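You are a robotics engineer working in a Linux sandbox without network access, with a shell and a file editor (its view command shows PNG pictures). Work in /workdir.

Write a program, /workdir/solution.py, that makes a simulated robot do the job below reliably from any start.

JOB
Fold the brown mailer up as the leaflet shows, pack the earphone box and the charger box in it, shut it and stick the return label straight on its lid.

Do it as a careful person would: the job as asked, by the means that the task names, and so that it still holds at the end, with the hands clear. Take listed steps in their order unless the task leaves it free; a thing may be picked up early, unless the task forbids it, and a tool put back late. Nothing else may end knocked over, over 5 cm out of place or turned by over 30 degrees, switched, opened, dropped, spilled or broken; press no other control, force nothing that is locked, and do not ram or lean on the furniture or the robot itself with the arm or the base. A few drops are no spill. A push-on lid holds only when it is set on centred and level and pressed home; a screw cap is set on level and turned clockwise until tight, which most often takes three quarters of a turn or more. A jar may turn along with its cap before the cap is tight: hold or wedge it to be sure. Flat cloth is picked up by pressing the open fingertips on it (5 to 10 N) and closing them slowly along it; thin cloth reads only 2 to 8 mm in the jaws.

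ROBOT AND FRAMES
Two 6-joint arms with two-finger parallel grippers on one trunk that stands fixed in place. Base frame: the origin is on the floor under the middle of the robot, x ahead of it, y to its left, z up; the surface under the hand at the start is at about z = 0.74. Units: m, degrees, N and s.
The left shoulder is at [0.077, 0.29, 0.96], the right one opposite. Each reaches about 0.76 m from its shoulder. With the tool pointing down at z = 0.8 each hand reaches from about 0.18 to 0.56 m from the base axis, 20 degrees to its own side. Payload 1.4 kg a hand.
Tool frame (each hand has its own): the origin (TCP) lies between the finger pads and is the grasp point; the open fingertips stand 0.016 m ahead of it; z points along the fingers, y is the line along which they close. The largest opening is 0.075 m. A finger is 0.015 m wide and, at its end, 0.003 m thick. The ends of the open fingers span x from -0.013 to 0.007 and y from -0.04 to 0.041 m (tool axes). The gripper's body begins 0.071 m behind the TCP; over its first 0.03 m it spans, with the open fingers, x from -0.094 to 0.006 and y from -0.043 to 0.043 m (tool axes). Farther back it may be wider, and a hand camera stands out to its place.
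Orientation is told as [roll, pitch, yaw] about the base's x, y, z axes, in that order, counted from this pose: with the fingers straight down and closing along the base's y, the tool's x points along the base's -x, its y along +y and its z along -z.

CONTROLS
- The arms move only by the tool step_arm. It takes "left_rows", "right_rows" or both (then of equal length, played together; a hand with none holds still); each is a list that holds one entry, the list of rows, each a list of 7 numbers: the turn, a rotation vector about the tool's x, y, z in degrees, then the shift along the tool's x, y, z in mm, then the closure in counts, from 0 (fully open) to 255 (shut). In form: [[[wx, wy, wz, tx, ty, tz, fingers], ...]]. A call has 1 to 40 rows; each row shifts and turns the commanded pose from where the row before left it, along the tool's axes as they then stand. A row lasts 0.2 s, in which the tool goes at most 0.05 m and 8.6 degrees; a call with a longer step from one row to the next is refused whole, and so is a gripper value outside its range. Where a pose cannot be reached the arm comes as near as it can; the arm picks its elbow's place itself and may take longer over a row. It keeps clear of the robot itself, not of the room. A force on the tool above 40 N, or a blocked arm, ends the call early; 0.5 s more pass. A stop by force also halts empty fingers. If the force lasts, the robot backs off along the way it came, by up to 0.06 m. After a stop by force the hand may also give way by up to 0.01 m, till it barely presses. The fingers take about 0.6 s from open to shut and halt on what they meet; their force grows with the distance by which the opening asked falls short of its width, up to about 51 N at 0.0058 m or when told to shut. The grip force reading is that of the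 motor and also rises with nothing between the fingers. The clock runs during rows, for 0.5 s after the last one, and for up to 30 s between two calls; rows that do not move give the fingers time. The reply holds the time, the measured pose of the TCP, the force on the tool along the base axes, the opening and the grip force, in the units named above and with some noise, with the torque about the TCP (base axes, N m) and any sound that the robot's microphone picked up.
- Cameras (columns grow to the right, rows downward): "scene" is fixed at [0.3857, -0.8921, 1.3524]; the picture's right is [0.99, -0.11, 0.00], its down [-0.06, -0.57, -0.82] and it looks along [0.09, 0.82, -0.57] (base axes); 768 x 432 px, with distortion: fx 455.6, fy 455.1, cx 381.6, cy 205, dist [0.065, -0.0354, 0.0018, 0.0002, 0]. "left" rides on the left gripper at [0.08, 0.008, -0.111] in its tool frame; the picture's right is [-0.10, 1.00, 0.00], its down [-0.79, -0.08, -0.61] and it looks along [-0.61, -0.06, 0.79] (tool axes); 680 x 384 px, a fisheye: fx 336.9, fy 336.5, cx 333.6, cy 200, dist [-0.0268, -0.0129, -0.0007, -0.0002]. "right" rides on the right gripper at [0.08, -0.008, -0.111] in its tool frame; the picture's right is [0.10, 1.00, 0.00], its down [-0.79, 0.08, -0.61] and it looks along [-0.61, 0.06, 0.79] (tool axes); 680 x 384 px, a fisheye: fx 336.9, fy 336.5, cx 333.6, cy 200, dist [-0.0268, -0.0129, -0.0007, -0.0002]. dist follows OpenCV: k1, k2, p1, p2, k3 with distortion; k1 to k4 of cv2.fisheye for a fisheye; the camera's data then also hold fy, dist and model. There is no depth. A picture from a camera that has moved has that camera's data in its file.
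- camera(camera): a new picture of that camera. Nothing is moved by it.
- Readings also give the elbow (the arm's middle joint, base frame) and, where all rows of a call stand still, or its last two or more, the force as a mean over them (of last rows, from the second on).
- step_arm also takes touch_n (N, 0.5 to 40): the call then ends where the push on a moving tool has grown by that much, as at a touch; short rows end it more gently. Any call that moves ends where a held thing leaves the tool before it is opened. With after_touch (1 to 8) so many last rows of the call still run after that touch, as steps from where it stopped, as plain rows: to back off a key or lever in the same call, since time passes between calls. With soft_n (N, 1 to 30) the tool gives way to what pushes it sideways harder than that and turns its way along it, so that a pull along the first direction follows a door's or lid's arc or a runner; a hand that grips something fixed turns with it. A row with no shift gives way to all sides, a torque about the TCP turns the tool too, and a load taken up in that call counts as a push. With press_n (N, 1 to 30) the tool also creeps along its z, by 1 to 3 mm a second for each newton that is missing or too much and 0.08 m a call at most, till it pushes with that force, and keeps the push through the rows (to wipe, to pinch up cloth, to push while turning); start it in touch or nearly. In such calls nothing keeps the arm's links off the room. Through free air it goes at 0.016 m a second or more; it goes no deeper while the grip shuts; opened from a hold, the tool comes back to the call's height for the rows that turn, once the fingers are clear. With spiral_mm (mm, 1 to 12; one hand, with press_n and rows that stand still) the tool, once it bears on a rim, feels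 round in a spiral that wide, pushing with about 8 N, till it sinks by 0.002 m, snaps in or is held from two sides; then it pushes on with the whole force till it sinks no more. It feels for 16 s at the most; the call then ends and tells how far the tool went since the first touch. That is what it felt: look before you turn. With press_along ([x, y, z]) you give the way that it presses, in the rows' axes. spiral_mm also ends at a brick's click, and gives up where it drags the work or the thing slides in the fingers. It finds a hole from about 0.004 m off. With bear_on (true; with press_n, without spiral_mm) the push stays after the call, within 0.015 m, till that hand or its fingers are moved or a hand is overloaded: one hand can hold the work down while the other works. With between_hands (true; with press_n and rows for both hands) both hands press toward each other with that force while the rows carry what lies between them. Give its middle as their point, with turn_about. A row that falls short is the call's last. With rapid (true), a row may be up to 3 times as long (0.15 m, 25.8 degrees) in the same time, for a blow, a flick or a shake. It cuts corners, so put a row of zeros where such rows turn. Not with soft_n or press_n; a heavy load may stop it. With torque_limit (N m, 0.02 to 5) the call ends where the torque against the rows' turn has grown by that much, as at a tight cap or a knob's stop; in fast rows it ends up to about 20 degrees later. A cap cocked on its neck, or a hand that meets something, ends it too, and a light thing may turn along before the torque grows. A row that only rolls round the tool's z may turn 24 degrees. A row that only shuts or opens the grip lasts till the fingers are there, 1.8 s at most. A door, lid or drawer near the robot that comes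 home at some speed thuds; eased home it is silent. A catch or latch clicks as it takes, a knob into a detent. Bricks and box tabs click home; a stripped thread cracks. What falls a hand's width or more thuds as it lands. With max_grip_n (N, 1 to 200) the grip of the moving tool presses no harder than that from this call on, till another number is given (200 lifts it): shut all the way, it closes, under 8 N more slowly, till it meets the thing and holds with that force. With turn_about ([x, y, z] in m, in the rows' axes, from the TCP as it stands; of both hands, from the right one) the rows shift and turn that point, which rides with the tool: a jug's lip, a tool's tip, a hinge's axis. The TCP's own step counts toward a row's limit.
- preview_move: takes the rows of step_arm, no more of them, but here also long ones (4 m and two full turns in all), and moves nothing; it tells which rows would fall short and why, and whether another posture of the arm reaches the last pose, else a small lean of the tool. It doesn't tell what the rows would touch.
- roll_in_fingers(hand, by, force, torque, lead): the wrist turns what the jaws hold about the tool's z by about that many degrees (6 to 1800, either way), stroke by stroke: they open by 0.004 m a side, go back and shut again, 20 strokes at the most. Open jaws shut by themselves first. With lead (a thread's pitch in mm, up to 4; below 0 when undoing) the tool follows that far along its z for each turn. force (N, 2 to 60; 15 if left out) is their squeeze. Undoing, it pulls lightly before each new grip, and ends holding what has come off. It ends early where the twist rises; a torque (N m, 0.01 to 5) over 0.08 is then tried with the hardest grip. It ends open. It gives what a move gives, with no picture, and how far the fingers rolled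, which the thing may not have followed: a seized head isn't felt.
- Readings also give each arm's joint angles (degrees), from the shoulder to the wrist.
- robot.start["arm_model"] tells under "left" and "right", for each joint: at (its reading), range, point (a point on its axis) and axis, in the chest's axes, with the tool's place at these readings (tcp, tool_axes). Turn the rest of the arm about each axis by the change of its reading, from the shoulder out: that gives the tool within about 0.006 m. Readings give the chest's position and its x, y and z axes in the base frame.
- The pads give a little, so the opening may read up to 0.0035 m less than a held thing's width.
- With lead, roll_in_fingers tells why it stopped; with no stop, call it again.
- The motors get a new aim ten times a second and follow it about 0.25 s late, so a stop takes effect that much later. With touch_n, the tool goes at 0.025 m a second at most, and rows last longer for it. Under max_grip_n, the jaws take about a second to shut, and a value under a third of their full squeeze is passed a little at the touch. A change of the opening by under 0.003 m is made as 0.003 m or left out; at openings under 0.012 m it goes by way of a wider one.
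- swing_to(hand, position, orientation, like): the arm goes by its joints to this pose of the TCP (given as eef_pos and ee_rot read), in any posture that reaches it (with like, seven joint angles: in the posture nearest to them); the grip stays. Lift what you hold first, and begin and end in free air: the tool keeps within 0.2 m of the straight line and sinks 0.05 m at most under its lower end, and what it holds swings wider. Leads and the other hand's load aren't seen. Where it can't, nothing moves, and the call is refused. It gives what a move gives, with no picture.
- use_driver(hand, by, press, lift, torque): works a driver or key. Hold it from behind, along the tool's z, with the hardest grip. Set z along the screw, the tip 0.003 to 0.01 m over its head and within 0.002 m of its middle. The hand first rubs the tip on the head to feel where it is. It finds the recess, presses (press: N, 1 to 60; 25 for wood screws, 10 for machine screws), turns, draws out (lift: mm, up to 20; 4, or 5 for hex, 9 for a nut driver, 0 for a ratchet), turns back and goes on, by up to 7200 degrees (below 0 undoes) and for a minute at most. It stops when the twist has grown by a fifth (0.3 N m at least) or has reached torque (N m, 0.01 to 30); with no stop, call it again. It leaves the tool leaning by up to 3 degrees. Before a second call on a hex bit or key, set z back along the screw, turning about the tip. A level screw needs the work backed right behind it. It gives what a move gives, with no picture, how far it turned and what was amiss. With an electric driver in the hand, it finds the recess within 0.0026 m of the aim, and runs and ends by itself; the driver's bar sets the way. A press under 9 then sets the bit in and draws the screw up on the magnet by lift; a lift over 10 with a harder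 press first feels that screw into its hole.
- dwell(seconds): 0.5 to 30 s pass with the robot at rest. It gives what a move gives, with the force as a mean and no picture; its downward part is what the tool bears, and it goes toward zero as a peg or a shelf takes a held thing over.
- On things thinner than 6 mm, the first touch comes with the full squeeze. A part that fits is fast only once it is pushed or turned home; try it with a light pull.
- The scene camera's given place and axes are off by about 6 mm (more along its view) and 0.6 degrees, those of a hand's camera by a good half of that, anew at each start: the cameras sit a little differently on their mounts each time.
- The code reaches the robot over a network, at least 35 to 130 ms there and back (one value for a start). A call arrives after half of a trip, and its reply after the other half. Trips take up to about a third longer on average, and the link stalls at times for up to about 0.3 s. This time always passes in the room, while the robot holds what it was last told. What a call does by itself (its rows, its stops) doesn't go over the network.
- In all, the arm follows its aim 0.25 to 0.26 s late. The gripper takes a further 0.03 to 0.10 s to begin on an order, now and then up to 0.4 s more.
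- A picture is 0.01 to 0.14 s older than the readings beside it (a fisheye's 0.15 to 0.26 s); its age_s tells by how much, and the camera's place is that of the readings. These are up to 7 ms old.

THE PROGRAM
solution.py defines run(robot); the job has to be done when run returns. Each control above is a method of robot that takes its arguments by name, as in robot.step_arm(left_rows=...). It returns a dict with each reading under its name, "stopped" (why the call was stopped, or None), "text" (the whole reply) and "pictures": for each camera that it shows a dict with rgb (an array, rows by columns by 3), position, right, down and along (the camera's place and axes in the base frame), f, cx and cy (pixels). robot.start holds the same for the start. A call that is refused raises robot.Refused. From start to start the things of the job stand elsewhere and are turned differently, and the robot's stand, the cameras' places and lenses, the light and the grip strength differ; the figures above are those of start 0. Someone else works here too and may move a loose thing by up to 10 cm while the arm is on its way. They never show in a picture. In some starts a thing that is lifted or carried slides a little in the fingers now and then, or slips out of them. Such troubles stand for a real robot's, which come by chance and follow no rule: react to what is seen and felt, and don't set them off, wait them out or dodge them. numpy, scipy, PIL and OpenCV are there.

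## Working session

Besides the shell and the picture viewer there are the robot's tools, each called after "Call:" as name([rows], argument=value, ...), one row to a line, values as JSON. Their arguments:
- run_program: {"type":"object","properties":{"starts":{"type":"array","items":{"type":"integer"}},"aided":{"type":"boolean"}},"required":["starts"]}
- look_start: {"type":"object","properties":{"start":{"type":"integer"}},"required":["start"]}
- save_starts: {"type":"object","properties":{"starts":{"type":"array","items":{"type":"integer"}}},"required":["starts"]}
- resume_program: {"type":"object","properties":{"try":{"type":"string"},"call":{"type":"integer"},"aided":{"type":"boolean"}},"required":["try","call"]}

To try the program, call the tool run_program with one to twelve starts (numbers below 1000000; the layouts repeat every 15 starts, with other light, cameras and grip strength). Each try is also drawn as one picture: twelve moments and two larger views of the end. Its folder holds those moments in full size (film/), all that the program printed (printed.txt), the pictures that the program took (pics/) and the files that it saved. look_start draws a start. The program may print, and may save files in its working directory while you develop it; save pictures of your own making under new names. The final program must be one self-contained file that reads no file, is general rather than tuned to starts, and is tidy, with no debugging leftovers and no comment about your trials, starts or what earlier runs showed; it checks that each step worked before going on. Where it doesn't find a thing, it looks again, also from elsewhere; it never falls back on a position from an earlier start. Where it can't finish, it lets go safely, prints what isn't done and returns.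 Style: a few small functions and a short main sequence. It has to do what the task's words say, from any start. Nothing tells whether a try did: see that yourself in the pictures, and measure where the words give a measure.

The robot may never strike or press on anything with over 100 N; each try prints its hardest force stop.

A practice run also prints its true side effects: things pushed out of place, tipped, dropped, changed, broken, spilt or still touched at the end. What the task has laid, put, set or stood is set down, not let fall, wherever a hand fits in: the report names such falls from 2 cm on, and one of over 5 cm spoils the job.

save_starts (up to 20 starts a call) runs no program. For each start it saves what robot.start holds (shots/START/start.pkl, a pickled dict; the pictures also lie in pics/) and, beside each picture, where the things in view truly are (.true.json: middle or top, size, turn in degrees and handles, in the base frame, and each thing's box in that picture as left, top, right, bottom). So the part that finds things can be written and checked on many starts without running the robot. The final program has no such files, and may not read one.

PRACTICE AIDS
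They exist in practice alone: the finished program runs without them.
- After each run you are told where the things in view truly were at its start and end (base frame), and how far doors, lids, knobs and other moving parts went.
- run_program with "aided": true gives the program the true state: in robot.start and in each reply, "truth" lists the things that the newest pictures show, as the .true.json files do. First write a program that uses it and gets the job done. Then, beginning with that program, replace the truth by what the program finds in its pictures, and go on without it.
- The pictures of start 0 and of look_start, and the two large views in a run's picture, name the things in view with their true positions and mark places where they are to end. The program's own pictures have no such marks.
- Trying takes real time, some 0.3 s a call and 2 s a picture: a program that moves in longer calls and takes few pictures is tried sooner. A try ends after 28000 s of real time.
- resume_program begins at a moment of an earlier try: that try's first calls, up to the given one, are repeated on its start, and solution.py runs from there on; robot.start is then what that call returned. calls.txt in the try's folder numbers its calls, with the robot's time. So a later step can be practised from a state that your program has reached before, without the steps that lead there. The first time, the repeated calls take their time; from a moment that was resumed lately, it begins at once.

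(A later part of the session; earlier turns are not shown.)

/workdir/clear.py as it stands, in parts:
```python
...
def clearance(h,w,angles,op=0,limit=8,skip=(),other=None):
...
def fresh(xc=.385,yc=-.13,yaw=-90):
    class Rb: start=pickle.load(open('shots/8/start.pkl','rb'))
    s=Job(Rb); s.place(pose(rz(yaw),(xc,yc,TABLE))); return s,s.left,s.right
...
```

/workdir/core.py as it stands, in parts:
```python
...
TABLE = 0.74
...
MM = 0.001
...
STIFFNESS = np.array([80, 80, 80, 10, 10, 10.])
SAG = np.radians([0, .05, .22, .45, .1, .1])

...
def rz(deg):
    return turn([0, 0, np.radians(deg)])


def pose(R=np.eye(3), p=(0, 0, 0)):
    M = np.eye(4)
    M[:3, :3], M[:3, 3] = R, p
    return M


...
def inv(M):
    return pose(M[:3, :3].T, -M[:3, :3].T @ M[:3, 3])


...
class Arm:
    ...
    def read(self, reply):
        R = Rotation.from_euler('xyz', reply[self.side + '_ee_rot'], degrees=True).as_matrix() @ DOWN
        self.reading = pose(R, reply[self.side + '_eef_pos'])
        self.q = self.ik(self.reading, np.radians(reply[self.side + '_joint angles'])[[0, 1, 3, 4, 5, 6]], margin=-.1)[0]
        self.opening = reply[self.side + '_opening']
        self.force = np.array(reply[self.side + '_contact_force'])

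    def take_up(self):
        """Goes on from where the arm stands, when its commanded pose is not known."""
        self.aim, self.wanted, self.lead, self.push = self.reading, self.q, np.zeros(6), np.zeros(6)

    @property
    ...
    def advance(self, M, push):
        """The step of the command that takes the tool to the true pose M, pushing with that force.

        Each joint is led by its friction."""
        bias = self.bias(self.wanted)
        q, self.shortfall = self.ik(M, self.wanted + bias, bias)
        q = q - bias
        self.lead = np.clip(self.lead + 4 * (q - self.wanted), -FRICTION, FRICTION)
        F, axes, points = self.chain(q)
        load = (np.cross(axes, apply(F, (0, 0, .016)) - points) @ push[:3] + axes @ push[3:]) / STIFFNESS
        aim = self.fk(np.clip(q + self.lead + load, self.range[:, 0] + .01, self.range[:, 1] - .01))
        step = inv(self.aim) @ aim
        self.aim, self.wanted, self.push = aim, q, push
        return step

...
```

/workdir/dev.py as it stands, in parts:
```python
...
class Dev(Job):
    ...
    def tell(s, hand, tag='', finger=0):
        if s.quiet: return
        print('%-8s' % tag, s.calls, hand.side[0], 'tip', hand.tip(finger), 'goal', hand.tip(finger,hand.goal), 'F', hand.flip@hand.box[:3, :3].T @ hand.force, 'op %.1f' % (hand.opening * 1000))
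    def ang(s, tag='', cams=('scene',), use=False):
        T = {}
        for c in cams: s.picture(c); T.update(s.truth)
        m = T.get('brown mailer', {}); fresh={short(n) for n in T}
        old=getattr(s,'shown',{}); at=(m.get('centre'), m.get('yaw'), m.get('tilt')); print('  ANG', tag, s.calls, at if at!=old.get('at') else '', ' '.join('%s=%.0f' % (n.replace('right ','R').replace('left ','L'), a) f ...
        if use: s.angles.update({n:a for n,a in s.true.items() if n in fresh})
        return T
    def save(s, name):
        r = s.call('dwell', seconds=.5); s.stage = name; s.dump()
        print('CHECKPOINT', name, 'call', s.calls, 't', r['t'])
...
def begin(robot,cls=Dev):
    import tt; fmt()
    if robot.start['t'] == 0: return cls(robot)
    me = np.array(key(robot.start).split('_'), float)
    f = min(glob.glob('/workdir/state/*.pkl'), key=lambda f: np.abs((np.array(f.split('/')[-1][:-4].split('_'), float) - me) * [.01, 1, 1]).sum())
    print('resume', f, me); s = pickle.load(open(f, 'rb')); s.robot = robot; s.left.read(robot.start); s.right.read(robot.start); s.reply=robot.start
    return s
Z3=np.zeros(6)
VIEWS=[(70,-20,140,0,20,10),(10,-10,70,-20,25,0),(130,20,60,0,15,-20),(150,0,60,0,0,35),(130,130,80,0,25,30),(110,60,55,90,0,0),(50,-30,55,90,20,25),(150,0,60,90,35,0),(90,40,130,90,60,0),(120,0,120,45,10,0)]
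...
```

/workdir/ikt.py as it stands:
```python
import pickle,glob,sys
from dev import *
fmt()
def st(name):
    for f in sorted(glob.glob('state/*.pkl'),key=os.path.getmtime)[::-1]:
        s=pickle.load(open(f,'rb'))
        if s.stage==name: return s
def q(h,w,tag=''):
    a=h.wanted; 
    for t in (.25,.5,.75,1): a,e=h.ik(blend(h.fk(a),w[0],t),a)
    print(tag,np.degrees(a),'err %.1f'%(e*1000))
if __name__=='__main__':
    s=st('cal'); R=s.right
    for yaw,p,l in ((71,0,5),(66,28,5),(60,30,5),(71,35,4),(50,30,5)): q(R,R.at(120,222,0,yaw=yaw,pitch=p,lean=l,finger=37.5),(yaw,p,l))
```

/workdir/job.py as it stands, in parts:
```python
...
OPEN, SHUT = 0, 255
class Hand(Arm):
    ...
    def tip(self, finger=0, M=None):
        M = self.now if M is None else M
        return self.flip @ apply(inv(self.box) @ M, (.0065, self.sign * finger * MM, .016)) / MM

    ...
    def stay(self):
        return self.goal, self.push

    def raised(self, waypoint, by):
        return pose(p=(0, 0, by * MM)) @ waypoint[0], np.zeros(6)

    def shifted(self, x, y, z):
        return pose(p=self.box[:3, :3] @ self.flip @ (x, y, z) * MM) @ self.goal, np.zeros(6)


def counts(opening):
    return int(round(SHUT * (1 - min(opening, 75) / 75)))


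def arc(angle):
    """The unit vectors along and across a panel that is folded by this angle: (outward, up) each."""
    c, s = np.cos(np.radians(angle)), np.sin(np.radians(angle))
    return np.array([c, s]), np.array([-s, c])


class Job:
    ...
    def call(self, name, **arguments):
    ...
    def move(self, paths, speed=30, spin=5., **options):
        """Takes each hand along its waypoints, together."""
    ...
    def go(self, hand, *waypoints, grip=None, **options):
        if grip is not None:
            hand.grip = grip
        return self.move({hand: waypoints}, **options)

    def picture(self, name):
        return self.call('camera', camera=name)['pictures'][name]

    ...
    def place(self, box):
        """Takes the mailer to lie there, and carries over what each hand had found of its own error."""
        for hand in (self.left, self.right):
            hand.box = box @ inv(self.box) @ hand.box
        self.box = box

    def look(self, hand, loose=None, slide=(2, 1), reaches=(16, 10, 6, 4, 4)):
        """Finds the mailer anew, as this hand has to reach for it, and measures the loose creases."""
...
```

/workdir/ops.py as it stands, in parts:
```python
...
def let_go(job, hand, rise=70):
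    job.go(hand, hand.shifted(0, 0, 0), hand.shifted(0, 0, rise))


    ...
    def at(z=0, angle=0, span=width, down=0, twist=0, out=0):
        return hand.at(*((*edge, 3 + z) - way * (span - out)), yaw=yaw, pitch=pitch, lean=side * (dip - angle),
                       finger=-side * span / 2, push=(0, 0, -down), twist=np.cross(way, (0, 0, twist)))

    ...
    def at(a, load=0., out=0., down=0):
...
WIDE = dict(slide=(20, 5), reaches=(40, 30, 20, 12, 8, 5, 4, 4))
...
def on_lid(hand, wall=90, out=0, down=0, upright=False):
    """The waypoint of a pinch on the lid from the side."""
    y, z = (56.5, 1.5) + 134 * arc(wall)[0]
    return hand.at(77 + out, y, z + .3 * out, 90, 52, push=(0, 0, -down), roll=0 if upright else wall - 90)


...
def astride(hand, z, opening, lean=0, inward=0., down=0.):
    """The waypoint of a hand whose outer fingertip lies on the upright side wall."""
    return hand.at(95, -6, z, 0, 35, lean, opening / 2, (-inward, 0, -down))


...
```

View /workdir/pics/a.png

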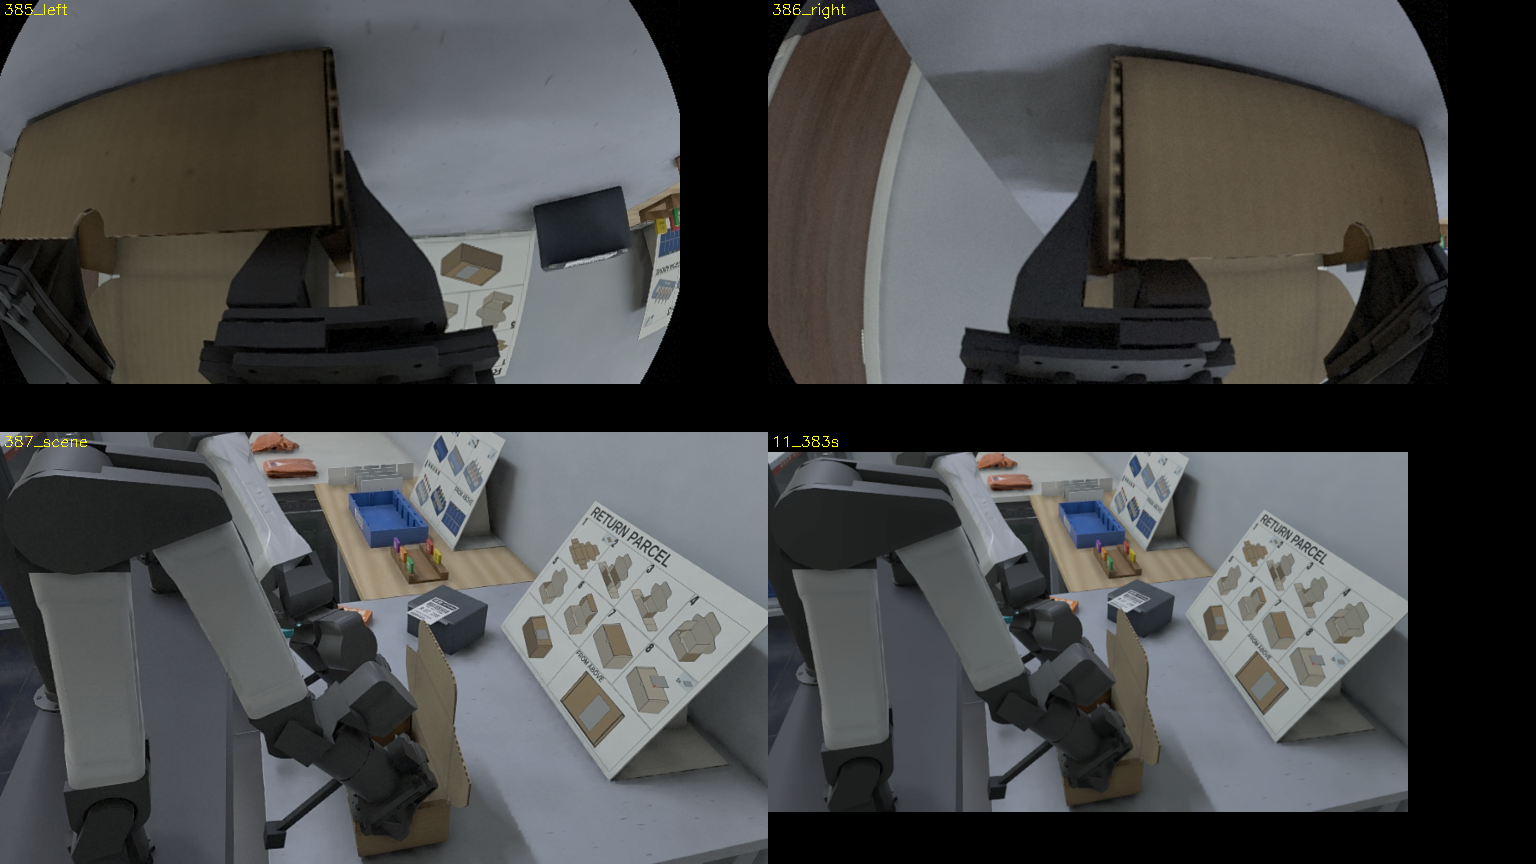

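View /workdir/pics/leaf12.png

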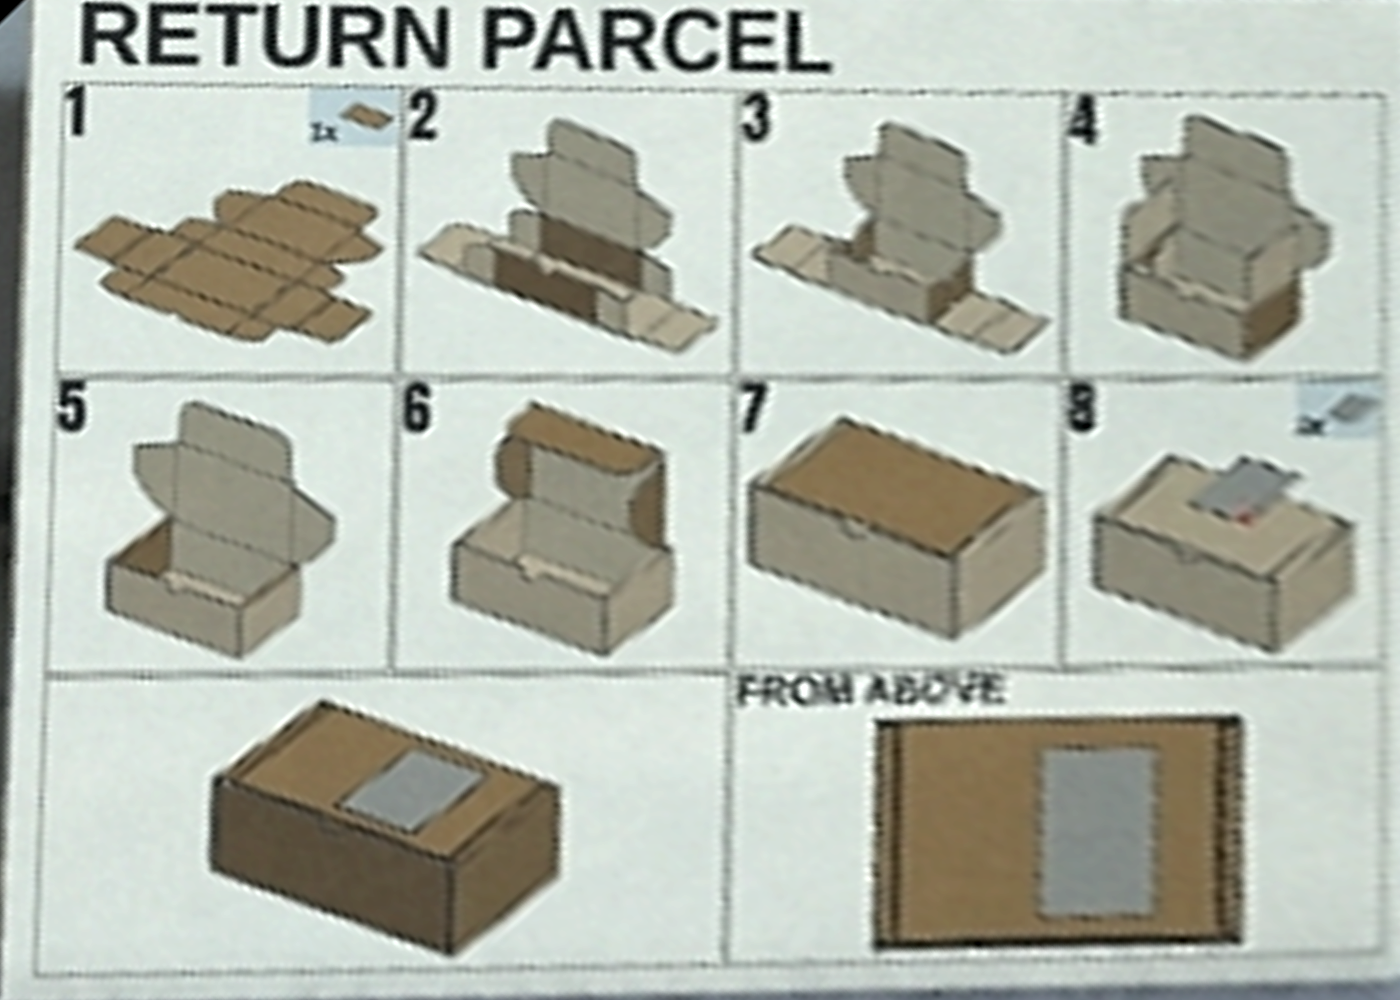

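```bash
cd /workdir
cat > t1.py <<'E'
from clear import *
from ops import *
ER={'front':88,'back':90}
for sd in ('left','right'): ER.update({sd+' '+n:a for n,a in (('outer', 90), ('top', 81), ('inner', 99), ('front ear', 90), ('back ear', 90))})
def flap(h,a,p):
    u,n=arc(a); z,y=45*u-4*n
    return h.at(55,56.5-y+3*(a<90),178.5+z,90,p,finger=-22.5)
def wing(h,a,p):
    u,n=arc(a); x,y=42*u-3*n
    return h.at(86+x,56.5-y+2*(a<90),116,90,p,finger=-22.5)
if __name__=='__main__':
  for P in ((.365,-.18),(.365,-.07),(.40,-.2)):
    s,L,R=fresh(*P); print(P)
    for p in (62,72):
      for a in (-15,60,115): print('flap',p,a,clearance(R,flap(R,a,p),{**ER,'flap':a},45,other=(on_lid(L),3)))
      for h in (R,L):
        for a in (-15,90,135): print(h.side,'wing',p,a,clearance(h,wing(h,a,p),{**ER,'flap':58,h.side+' wing':a},45))
E
python3 t1.py
```

```text
(0.365, -0.18)
flap 62 -15 q[ -10   34   74   86   30 -106] SHORT 2 flap -1@z231[t6,-5]
flap 62 60 q[ -12   26   90   85   30 -114] flap 3@z204[t6,16]
flap 62 115 q[ -12   27   98   76   30 -114] lid 1@z179[t6,-17]; flap 1@z179[t3,-11]; Rwing 5@z177[t6,-14]
right wing 62 -15 q[ -19   45   79   79   35 -116] SHORT 5 Rwing -1@z152[t-20,-11]
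right wing 62 90 q[ -17   32  101   69   33 -116] SHORT 3 lid 2@z127[t-6,16]; Rwing -1@z127[t-6,16]
right wing 62 135 q[ -12   34   99   68   30 -115] flap -1@z205[t-64,-41]; Rwing -0@z127[t-6,16]
left wing 62 -15 q[ 28  39  94   5  39 -41] Lwing -1@z152[t-20,-11]
left wing 62 90 q[ 37  33 106  -7  45 -32] lid 2@z127[t-6,16]; Lwing -1@z127[t-6,16]
left wing 62 135 q[ 39  38  98  -6  47 -30] flap -1@z205[t-64,-41]; Lwing -0@z127[t-6,16]
flap 72 -15 q[ -13   34   78   86   21 -111] SHORT 5 flap -1@z227[t6,-5]
flap 72 60 q[ -14   28   92   86   24 -116] SHORT 5 flap 3@z204[t6,16]
flap 72 115 q[ -15   29  101   75   24 -116] SHORT 5 lid 1@z179[t-1,-14]; flap 1@z179[t-1,-11]; Rwing 2@z172[t6,-14]
right wing 72 -15 q[ -21   46   81   78   28 -116] SHORT 11 Rwing -1@z153[t-25,-5]
right wing 72 90 q[ -19   34  103   68   27 -116] SHORT 9 lid 2@z128[t-6,16]; Rwing 1@z128[t-6,16]
right wing 72 135 q[ -15   36  101   68   24 -116] SHORT 5 Rwing 1@z128[t-6,16]
left wing 72 -15 q[ 26  40 103 -16  31 -32] Lwing -1@z153[t-25,-5]
left wing 72 90 q[ 34  35 114 -29  38 -24] lid 2@z128[t-6,16]; Lwing 1@z128[t-6,16]
left wing 72 135 q[ 37  39 106 -27  40 -22] Lwing 1@z128[t-6,16]
(0.365, -0.07)
flap 62 -15 q[  5  27  83  59  28 -79] flap -1@z231[t6,-5]
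flap 62 60 q[  6  16 103  50  29 -77] flap 3@z204[t6,16]
flap 62 115 q[  6  18 111  40  29 -77] lid 1@z179[t6,-17]; flap 1@z179[t3,-11]; Rwing 5@z177[t6,-14]
right wing 62 -15 q[  -5   38   90   60   28 -100] Rwing -1@z152[t-20,-11]
right wing 62 90 q[  1  25 113  42  28 -89] lid 2@z127[t-6,16]; Rwing -1@z127[t-6,16]
right wing 62 135 q[  6  25 113  32  29 -78] flap -1@z205[t-64,-41]; Rwing -0@z127[t-6,16]
left wing 62 -15 q[ 15  33 101  20  31 -60] Lwing -1@z152[t-20,-11]
left wing 62 90 q[ 23  24 117   2  36 -48] lid 2@z127[t-6,16]; Lwing -1@z127[t-6,16]
left wing 62 135 q[ 26  28 113   0  38 -43] flap -1@z205[t-64,-41]; Lwing -0@z127[t-6,16]
flap 72 -15 q[  2  29  87  57  18 -82] flap -1@z227[t6,-5]
flap 72 60 q[  3  18 106  47  18 -81] flap 3@z204[t6,16]
flap 72 115 q[  3  21 113  37  18 -81] lid 1@z179[t-1,-14]; flap 1@z179[t-1,-11]; Rwing 2@z172[t6,-14]
right wing 72 -15 q[  -8   45   86   71   20 -114] Rwing -1@z153[t-25,-5]
right wing 72 90 q[ -3  30 111  47  18 -99] lid 2@z128[t-6,16]; Rwing 1@z128[t-6,16]
right wing 72 135 q[  2  29 114  31  18 -83] Rwing 1@z128[t-6,16]
left wing 72 -15 q[ 12  35 107   5  22 -55] Lwing -1@z153[t-25,-5]
left wing 72 90 q[ 20  27 124 -17  27 -41] lid 2@z128[t-6,16]; Lwing 1@z128[t-6,16]
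left wing 72 135 q[ 24  30 120 -21  29 -35] Lwing 1@z128[t-6,16]
(0.4, -0.2)
flap 62 -15 q[ -12   40   64   86   30 -104] SHORT 5 flap -1@z231[t6,-5]
flap 62 60 q[ -13   32   80   86   31 -112] SHORT 3 flap 3@z204[t6,16]
flap 62 115 q[ -14   35   85   82   31 -116] SHORT 1 lid 1@z179[t6,-17]; flap 1@z179[t3,-11]; Rwing 5@z177[t6,-14]
right wing 62 -15 q[ -20   53   63   86   35 -116] SHORT 6 Rwing -1@z152[t-20,-11]
right wing 62 90 q[ -18   39   88   75   34 -116] SHORT 4 lid 2@z127[t-6,16]; Rwing -1@z127[t-6,16]
right wing 62 135 q[ -14   41   86   75   31 -116] SHORT 1 flap -1@z205[t-64,-41]; Rwing -0@z127[t-6,16]
left wing 62 -15 q[ 29  47  80  11  39 -41] Lwing -1@z152[t-20,-11]
left wing 62 90 q[ 36  41  93  -1  44 -33] lid 2@z127[t-6,16]; Lwing -1@z127[t-6,16]
left wing 62 135 q[ 38  46  84   1  46 -31] flap -1@z205[t-64,-41]; Lwing -0@z127[t-6,16]
flap 72 -15 q[ -14   40   67   86   21 -108] SHORT 8 flap -1@z227[t6,-5]
flap 72 60 q[ -16   33   83   86   23 -116] SHORT 6 flap 3@z204[t6,16]
flap 72 115 q[ -16   36   89   80   25 -116] SHORT 6 lid 1@z179[t-1,-14]; flap 1@z179[t-1,-11]; Rwing 2@z172[t6,-14]
right wing 72 -15 q[ -22   55   64   86   28 -116] SHORT 11 Rwing -1@z153[t-25,-5]
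right wing 72 90 q[ -20   41   91   74   27 -116] SHORT 10 lid 2@z128[t-6,16]; Rwing 1@z128[t-6,16]
right wing 72 135 q[ -16   42   89   73   25 -116] SHORT 6 Rwing 1@z128[t-6,16]
left wing 72 -15 q[ 26  47  89 -10  32 -32] Lwing -1@z153[t-25,-5]
left wing 72 90 q[ 34  42 102 -23  38 -25] lid 2@z128[t-6,16]; Lwing 1@z128[t-6,16]
left wing 72 135 q[ 36  46  93 -21  40 -23] Lwing 1@z128[t-6,16]
```

```bash
cd /workdir; python3 - <<'E'
import re
s=open('core.py').read()
s=s.replace("""        self.aim, self.wanted, self.lead, self.push = self.reading, self.q, np.zeros(6), np.zeros(6)
""","""        self.aim, self.wanted = self.reading, self.q
        self.lead, self.push, self.extra = np.zeros((3, 6))
""").replace("q + self.lead + load, self.range","q + self.lead + load + self.extra, self.range")
s=s.replace("SAG = np","EFFORT = np.array([4, 5, 4, 2, 2, 1.2]) / STIFFNESS\nSAG = np")
open('core.py','w').write(s)
s=open('job.py').read()
s=s.replace("""    def picture(self, name):""","""    def insist(self, hand, waypoints, holder, **options):
        \"\"\"Goes from waypoint to waypoint; both arms stiffen by as much as they are pushed off their places.\"\"\"
        holder.extra, holder.wanted = holder.extra + holder.wanted - holder.q, holder.q
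        for waypoint in waypoints:
            self.move({hand: [waypoint], holder: [holder.stay()]}, **options)
            for h in (hand, holder):
                h.extra = np.clip(h.extra + .7 * (h.wanted - h.q), -EFFORT, EFFORT)
            self.tell(hand, 'insist'); self.tell(holder, ' holder')

    def relax(self):
        self.left.extra, self.right.extra = np.zeros((2, 6))

    def picture(self, name):""")
open('job.py','w').write(s)
s=open('dev.py').read()
s=s.replace("s.reply=robot.start\n","s.reply=robot.start\n    for h in (s.left,s.right): h.extra=getattr(h,'extra',np.zeros(6))\n")
open('dev.py','w').write(s)
E
cat >> ops.py <<'E'


def carry_box(job, hand, target):
    """Carries the mailer by the side wall that the hand grips."""
    held = inv(job.box) @ hand.goal
    job.go(hand, *[(pose(p=(0, 0, up * MM)) @ box @ held, np.zeros(6)) for box, up in ((job.box, 0), (job.box, 20), (target, 20), (target, 8), (target, 0))], speed=15, spin=3, max_grip_n=30)
    job.place(target)


def fork(hand, x, y, z, push=(0, 0, 0), opening=55):
    """The waypoint of the front finger of a hand that reaches in from the side."""
    return hand.at(x, y, z, 90, 70, finger=-opening / 2, push=push)


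def fold_flap(job, hand, holder):
    def at(a, load=0., out=0):
        u, n = arc(a)
        up, forward = 45 * u - 3 * n
        return fork(hand, 55 + out, 56.5 - forward + np.interp(a, [30, 90], [4, 0]), 178.5 + up, (0, -load * n[1], load * n[0]))

    job.go(hand, at(-25, out=70), at(-25), at(-5), grip=counts(55), max_grip_n=200)
    job.insist(hand, [at(a, np.interp(a, [0, 20], [1, 5])) for a in (5, 15, 25, 40, 55, 70, 85, 100, 112, 112)], holder)
    job.ang('flap', ('right', 'scene'))
    job.relax()
    job.move({hand: [at(100, 2), at(85, 1), at(65), at(45), at(45, out=60)], holder: [holder.stay()]})
    job.angles['flap'] = 58


def on_wing(hand, a, load=0., up=0):
    u, n = arc(a)
    x, forward = 42 * u - 3 * n
    return fork(hand, 86 + x, 56.5 - forward + np.interp(a, [30, 90], [4, 0]), 116 + up, (load * n[0], -load * n[1], 0))


def fold_wing(job, hand, holder):
    """Sweeps a wing round and pinches it flat on the lid, so that it stands square when it has sprung back."""
    job.go(hand, on_wing(hand, -25, up=65), on_wing(hand, -25), on_wing(hand, -5), grip=counts(55), max_grip_n=200)
    job.insist(hand, [on_wing(hand, a, np.interp(a, [0, 20], [1, 4])) for a in (5, 15, 30, 45, 60, 75, 90, 105, 120, 132, 132)], holder)
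    job.ang('wing', (hand.side, 'scene'))
    job.go(hand, *[fork(hand, 57, 36, 116, (-2, 2, 0), 30)] * 2, grip=counts(30))
    job.relax()
    job.move({hand: [fork(hand, 57, 53, 116, opening=6)] * 4, holder: [holder.stay()]}) if not setattr(hand, 'grip', SHUT) else 0
    job.tell(hand, 'flat'); job.ang('flat', (hand.side, 'scene'))


def free_wing(job, hand):
    job.go(hand, *[fork(hand, 57, 36, 116, opening=30)] * 2, grip=counts(30), max_grip_n=200)
    job.go(hand, *[on_wing(hand, a) for a in (132, 120, 105, 90, 75)], fork(hand, 140, 15, 125), grip=counts(55), speed=12)
    job.angles[hand.side + ' wing'] = 95


def on_corner(hand, lid, flap, r=42, opening=64, push=(0, 0, 0)):
    """The waypoint of a hand whose front fingertip lies on the flap."""
    up, forward = 110 * arc(lid)[0] + r * arc(lid + flap)[0] - 1.5 * arc(lid + flap)[1]
    return hand.at(25, 56.5 - forward, 68.5 + up, 90, 30, finger=-opening / 2, push=push)


def behind_lid(hand, lid, s=88, load=0., opening=75):
    """The waypoint of a hand whose rear fingertip lies on the lid."""
    u, n = arc(lid)
    up, forward = s * u - 1.5 * n
    return hand.at(25, 56.5 - forward, 68.5 + up, 90, 30, finger=opening / 2, push=(0, -load * n[1], load * n[0]))


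def shut_lid(job, hand, holder):
    job.go(hand, hand.raised(behind_lid(hand, -8), 75), behind_lid(hand, -8), grip=OPEN)
    job.insist(hand, [behind_lid(hand, a, load=min(a / 5, 2.8)) for a in (5, 15, 27, 39, 49)], holder)
    job.ang('lid', (hand.side, 'scene'))
    hand.grip = counts(64)
    job.insist(hand, [on_corner(hand, 50, a, push=(0, f, -4)) for a, f in ((58, -2), (68, 0), (80, 2), (92, 4), (104, 5), (114, 5), (114, 5))], holder)
    job.ang('flap', (hand.side, 'scene'))
    job.insist(hand, [on_corner(hand, a, b, push=(0, 4, -5)) for a, b in ((56, 113), (62, 110), (66, 107))], holder)
    job.ang('in', (hand.side, 'scene'))
    job.relax()
    job.move({hand: [behind_lid(hand, 66, 60, 3), behind_lid(hand, 75, 60, 6), behind_lid(hand, 75, 60, 6)], holder: [holder.stay()]}) if not setattr(hand, 'grip', OPEN) else 0
    job.ang('down', (hand.side, 'scene'))
    job.go(hand, hand.shifted(0, 0, 0), hand.at(25, -5, 125, 90, 30))
    job.ang('free', (hand.side, 'scene'))
    job.go(hand, *[hand.at(25, -5, z, 90, 30, push=(0, 0, -f)) for z, f in ((100, 1), (85, 3), (75, 5), (70, 8), (70, 12))], speed=12)
    job.tell(hand, 'home'); job.ang('home', (hand.side, 'scene'))
    let_go(job, hand)
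E
cat > solution.py <<'E'
import sys; sys.path.insert(0,'/workdir')
from dev import *
from ops import *
def run(robot):
    s=begin(robot); L,R=s.left,s.right; s.angles['back']=90; s.angles['front']=88
    s.go(R,astride(R,20,9)); s.go(R,astride(R,20,24),astride(R,110,24,10),R.at(230,-6,130,0,35,30),grip=counts(24),max_grip_n=200)
    s.look(R,{'lid':3},**WIDE)
    carry_box(s,L,pose(rz(-96),(.375,-.09,TABLE))); s.ang('carried')
    s.go(L,astride(L,32,24),astride(L,110,24,10),L.at(200,-6,130,0,35,30),grip=counts(24),max_grip_n=200)
    s.look(L,{'lid':3},**WIDE)
    s.go(L,L.at(200,20,160,60,45),on_lid(L,90,75),grip=OPEN); s.look(L,{'lid':3})
    s.go(L,on_lid(L,90,65),on_lid(L,90)); s.go(L,*[on_lid(L,90)]*4,grip=SHUT); s.go(L,on_lid(L,90,down=10)); s.tell(L,'holds')
    s.go(R,R.at(220,20,180,60,45),fork(R,170,40,200)); s.look(R,{'lid':3},**WIDE)
    fold_flap(s,R,L); s.ang('',('right','scene'))
    s.go(R,fork(R,170,60,170)); s.look(R,{'lid':3,'flap':10},**WIDE)
    fold_wing(s,R,L)
    s.go(R,fork(R,57,53,116,(0,0,-10),6)); s.go(L,on_lid(L,90)); s.go(L,on_lid(L,90),on_lid(L,90,75),grip=counts(40)); s.go(L,fork(L,170,60,170)); s.look(L,{'lid':3},**WIDE)
    fold_wing(s,L,R)
    s.go(R,fork(R,57,53,116,opening=6)); free_wing(s,R); free_wing(s,L); s.ang('wings',('left','right','scene'),use=True); s.save('wings')
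    s.go(L,L.at(150,0,120,90,55)); s.look(L,{'lid':3,'flap':10},**WIDE)
    s.go(L,*[L.at(93,-5,z,90,55,push=(0,0,-f)) for z,f in ((100,0),(85,0),(76,0),(70,1),(70,4),(70,16))],grip=OPEN,speed=20); s.tell(L,'holds')
    s.go(R,R.at(140,20,200,90,45)); s.look(R,{'lid':3,'flap':10},**WIDE)
    shut_lid(s,R,L); let_go(s,L); s.call('dwell',seconds=3); s.ang('end',('left','right','scene'))
E
cat > t2.py <<'E'
from t1 import *
s,L,R=fresh(.375,-.09,-96)
W={**ER,'flap':58,'left wing':95,'right wing':95}
hold_=L.at(93,-5,70,90,55)
print(clearance(L,hold_,{**W,'lid':90,'flap':90},75))
for a in (-8,15,27,39,49): print(a,clearance(R,behind_lid(R,a),{**W,'lid':max(a,0)},75,other=(hold_,75)))
for a,b in ((50,58),(50,80),(50,104),(50,114),(56,113),(62,110),(66,107)): print(a,b,R.tip(32,on_corner(R,a,b)[0]),clearance(R,on_corner(R,a,b),{**W,'lid':a,'flap':b},64,other=(hold_,75)))
for h in (L,R):
  for a in (-25,45,90,132): print(clearance(h,on_wing(h,a),{**ER,'flap':58,h.side+' wing':max(a,0)},55))
  print(clearance(h,fork(h,57,53,116,opening=6),{**ER,'flap':58,h.side+' wing':180},6))
E
python3 t2.py
```

```text
q[ 28  30 115   7  41 -55] Lfront ear 4@z70[t6,16]; Lback ear 4@z70[t6,16]; Louter 0@z70[t6,16]; Ltop -0@z70[t6,16]; Linner 4@z73[t3,16]
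-8 q[ 22  18 100  47  64 -59] 
15 q[ 24  11 109  44  64 -56] lid 0@z155[t3,16]; flap 6@z177[t6,-11]
27 q[ 26   9 114  41  65 -54] lid -0@z148[t6,16]; flap 1@z174[t6,-14]
39 q[ 27   6 119  37  65 -53] lid 0@z138[t6,16]; flap -1@z148[t6,4]
49 q[ 29   5 122  34  66 -51] lid 0@z127[t6,16]; flap 3@z127[t6,16]
50 58 [ 25.   -4.2 127.7] q[ 28   7 120  35  65 -53] lid 5@z128[t6,16]; flap 0@z128[t6,16]
50 80 [ 25.    3.1 113.4] q[ 27  10 121  32  65 -53] lid -1@z115[t3,16]; flap -0@z113[t6,16]
50 104 [ 25.   16.5 102.1] q[ 26  13 119  31  65 -55] lid -1@z104[t3,16]; flap -0@z102[t6,16]
50 114 [25.  23.2 99.2] q[ 25  15 118  31  65 -55] lid 1@z99[t6,16]; flap -0@z101[t3,16]
56 113 [25.  19.8 89.1] q[ 25  15 120  28  65 -55] lid -1@z94[t6,10]; flap -0@z92[t6,13]
62 110 [25.  16.  78.8] q[ 26  16 122  25  65 -55] lid -1@z92[t6,1]; flap -0@z81[t6,13]
66 107 [25.  13.4 71.7] q[ 26  16 123  24  65 -54] front 5@z72[t6,16]; lid -1@z89[t3,-2]; flap -0@z74[t6,13]
q[ 16  46  83  26  22 -64] 
q[ 17  37 101  14  23 -60] Lwing 1@z128[t-6,16]
q[ 22  34 107   2  25 -50] Lwing 1@z128[t-6,16]
q[ 25  37 104  -3  27 -45] Lwing 1@z128[t-6,16]
q[ 25  38 102  -2  28 -44] lid 1@z179[t-44,-29]; flap 1@z179[t-45,-26]; Lwing 1@z172[t-37,-26]
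q[ -11   42   90   62   21 -104] 
q[ -11   33  106   55   21 -104] Rwing 1@z128[t-6,16]
q[ -6  26 116  38  20 -91] Rwing 1@z128[t-6,16]
q[ -1  25 118  24  21 -77] Rwing 1@z128[t-6,16]
q[ -1  26 117  23  21 -76] lid 1@z179[t-44,-29]; flap 1@z179[t-45,-26]; Rwing 1@z172[t-37,-26]
```

Call:
resume_program(try="064_start8", call=336, aided=true)

```text
start 8: the program crashed; ended at 488 s after 113 calls; force stops 1, the hardest at 40 N; side effects: return box left side is still touched; return box flap is still touched; picture: runs/065_start8/film.png
truly, at the start (base frame, m): brown mailer middle [0.346, -0.119, 0.741], turned -91.0 degrees; earphone box middle [0.285, 0.273, 0.749], turned 2.0 degrees; brown mailer inside top [0.35, -0.119, 0.743], turned -91.0 degrees; charger box middle [0.406, 0.283, 0.75], turned -30.0 degrees; return label middle [0.547, 0.166, 0.815], turned -59.0 degrees; brown mailer left inner wall middle [0.348, 0.081, 0.741], turned to 0.0 degrees (shut 90.0, open 0.0); brown mailer front wall middle [0.256, -0.118, 0.741], turned to 0.0 degrees (shut 90.0, open 0.0); brown mailer left wall top middle [0.348, 0.045, 0.741], turned to 0.0 degrees (shut 90.0, open 0.0); brown mailer left front ear middle [0.259, -0.003, 0.741], turned to -0.0 degrees (shut 90.0, open 0.0); brown mailer left outer wall middle [0.347, 0.008, 0.741], turned to -0.0 degrees (shut 90.0, open 0.0); brown mailer right front ear middle [0.257, -0.233, 0.741], turned to -0.0 degrees (shut 90.0, open 0.0); label feeder middle [0.582, 0.187, 0.777], turned -59.0 degrees; brown mailer right outer wall middle [0.345, -0.246, 0.741], turned to -0.0 degrees (shut 90.0, open 0.0); brown mailer back wall middle [0.436, -0.12, 0.741], turned to -0.0 degrees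 (shut 90.0, open 0.0); brown mailer left back ear middle [0.436, -0.005, 0.741], turned to 0.0 degrees (shut 90.0, open 0.0); brown mailer right wall top middle [0.345, -0.283, 0.741], turned to 0.0 degrees (shut 90.0, open 0.0)
truly, at the end (base frame, m): brown mailer middle [0.395, -0.1, 0.743], turned -98.0 degrees; earphone box middle [0.285, 0.273, 0.749], turned 2.0 degrees; brown mailer inside top [0.399, -0.101, 0.744], turned -98.0 degrees; charger box middle [0.406, 0.283, 0.75], turned -30.0 degrees; return label middle [0.547, 0.166, 0.815], turned -59.0 degrees; brown mailer left wall top middle [0.409, -0.012, 0.81], turned to 81.1 degrees (shut 90.0, open 0.0); brown mailer tuck flap middle [0.431, -0.105, 0.943], turned to 26.7 degrees (shut 90.0, open 0.0); brown mailer left outer wall middle [0.409, -0.008, 0.776], turned to 90.2 degrees (shut 90.0, open 0.0); brown mailer left front ear middle [0.378, -0.007, 0.775], turned to 89.7 degrees (shut 90.0, open 0.0); brown mailer left inner wall middle [0.408, -0.015, 0.778], turned to 98.2 degrees (shut 90.0, open 0.0); brown mailer lid middle [0.452, -0.108, 0.863], turned to 9.9 degrees (shut 90.0, open 0.0); brown mailer left lid wing middle [0.439, -0.028, 0.861], turned to 101.0 degrees (shut 90.0, open 0.0); brown mailer left back ear middle [0.442, -0.016, 0.776], turned to 89.7 degrees (shut 90.0, open 0.0); brown mailer right lid wing middle [0.436, -0.214, 0.863], turned to -0.3 degrees (shut 90.0, open 0.0); brown mailer front wall middle [0.34, -0.092, 0.777], turned to 89.5 degrees (shut 90.0, open 0.0); brown mailer right wall top middle [0.384, -0.19, 0.81], turned to 80.7 degrees (shut 90.0, open 0.0)
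truly, parts that move: brown mailer left inner wall turns from 90 (shut) to 0 (open) degrees: 0 at the start, 0 to 100 on the way, 98.2 at the end; brown mailer front wall turns from 90 (shut) to 0 (open) degrees: 0 at the start, 0 to 89.5 on the way, 89.5 at the end; brown mailer left wall top turns from 90 (shut) to 0 (open) degrees: 0 at the start, 0 to 81.4 on the way, 81.1 at the end; brown mailer left front ear turns from 90 (shut) to 0 (open) degrees: -0 at the start, -0 to 90 on the way, 89.7 at the end; brown mailer left outer wall turns from 90 (shut) to 0 (open) degrees: -0 at the start, -0 to 90.3 on the way, 90.2 at the end; brown mailer right front ear turns from 90 (shut) to 0 (open) degrees: -0 at the start, -0 to 90.1 on the way, 89.5 at the end; brown mailer right outer wall turns from 90 (shut) to 0 (open) degrees: -0 at the start, -0 to 90.4 on the way, 89.7 at the end; brown mailer back wall turns from 90 (shut) to 0 (open) degrees: -0 at the start, -0 to 91.1 on the way, 85.4 at the end
goal [ 94.5 -19.6  62.3] F [-0.1 -1.1 16. ] op 75.1
insist   441 r tip [ 22.2 -24.9 154.8] goal [ 25.  -33.5 120.8] F [ 1.6 -4.6 13.3] op 63.6
 holder  441 l tip [ 94.3 -19.2  62.3] goal [ 94.5 -19.6  62.3] F [-0.1 -0.8 15.8] op 75.1
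insist   442 r tip [ 21.5 -12.7 157. ] goal [ 25.  -28.8 113.4] F [ 5.5 -7.7 17.3] op 63.6
 holder  442 l tip [ 94.3 -19.2  62.3] goal [ 94.5 -19.6  62.3] F [ 0.4 -0.8 15.9] op 75.1
insist   443 r tip [ 21.2  18.9 164.3] goal [ 25.  -22.8 107. ] F [ 6.3 -6.9 17.8] op 63.9
 holder  443 l tip [ 94.3 -19.2  62.3] goal [ 94.5 -19.6  62.3] F [ 1.1 -1.1 16.5] op 75.1
insist   444 r tip [ 17.8  35.3 167.2] goal [ 25.  -15.5 102.1] F [ 7.1 -3.9 17.9] op 64.3
 holder  444 l tip [ 94.2 -19.7  62.1] goal [ 94.5 -19.6  62.3] F [ 1.6 -1.1 16.4] op 75.1
insist   445 r tip [ 18.1  30.4 164.7] goal [25.  -8.8 99.2] F [ 7.1 -5.1 20.8] op 64.3
 holder  445 l tip [ 94.3 -19.5  62.1] goal [ 94.5 -19.6  62.3] F [ 1.4 -0.1 16.3] op 75.1
insist   446 r tip [ 18.1  25.7 162.7] goal [25.  -8.8 99.2] F [ 6.9 -5.3 20.7] op 63.9
 holder  446 l tip [ 95.2 -18.9  62.2] goal [ 94.5 -19.6  62.3] F [ 0.6 -2.  17.8] op 75.1
  ANG flap 448 ([0.395, -0.1, 0.741], -99.0, 0) flap=11 lid=14
  NOTE 449 488.5 ['stopped in row 1 (right hand): the force on the tool passed its limit at 40 N (the readings are from after the stop); the commanded pose is now the measured one']
Traceback (most recent call last):
  File "solution.py", line 23, in run
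    shut_lid(s,R,L); let_go(s,L); s.call('dwell',seconds=3); s.ang('end',('left','right','scene'))
    ~~~~~~~~^^^^^^^
  File "/workdir/ops.py", line 339, in shut_lid
    job.insist(hand, [on_corner(hand, a, b, push=(0, 4, -5)) for a, b in ((56, 113), (62, 110), (66, 107))], holder)
    ~~~~~~~~~~^^^^^^^^^^^^^^^^^^^^^^^^^^^^^^^^^^^^^^^^^^^^^^^^^^^^^^^^^^^^^^^^^^^^^^^^^^^^^^^^^^^^^^^^^^^^^^^^^^^^^^
  File "/workdir/job.py", line 119, in insist
    self.move({hand: [waypoint], holder: [holder.stay()]}, **options)
    ~~~~~~~~~^^^^^^^^^^^^^^^^^^^^^^^^^^^^^^^^^^^^^^^^^^^^^^^^^^^^^^^^
  File "/workdir/dev.py", line 22, in move
    s.worst=0; ok=Job.move(s,paths,**kw)
                  ~~~~~~~~^^^^^^^^^^^^^^
  File "/workdir/job.py", line 107, in move
    raise Failed('a move was stopped')
core.Failed: a move was stopped
```

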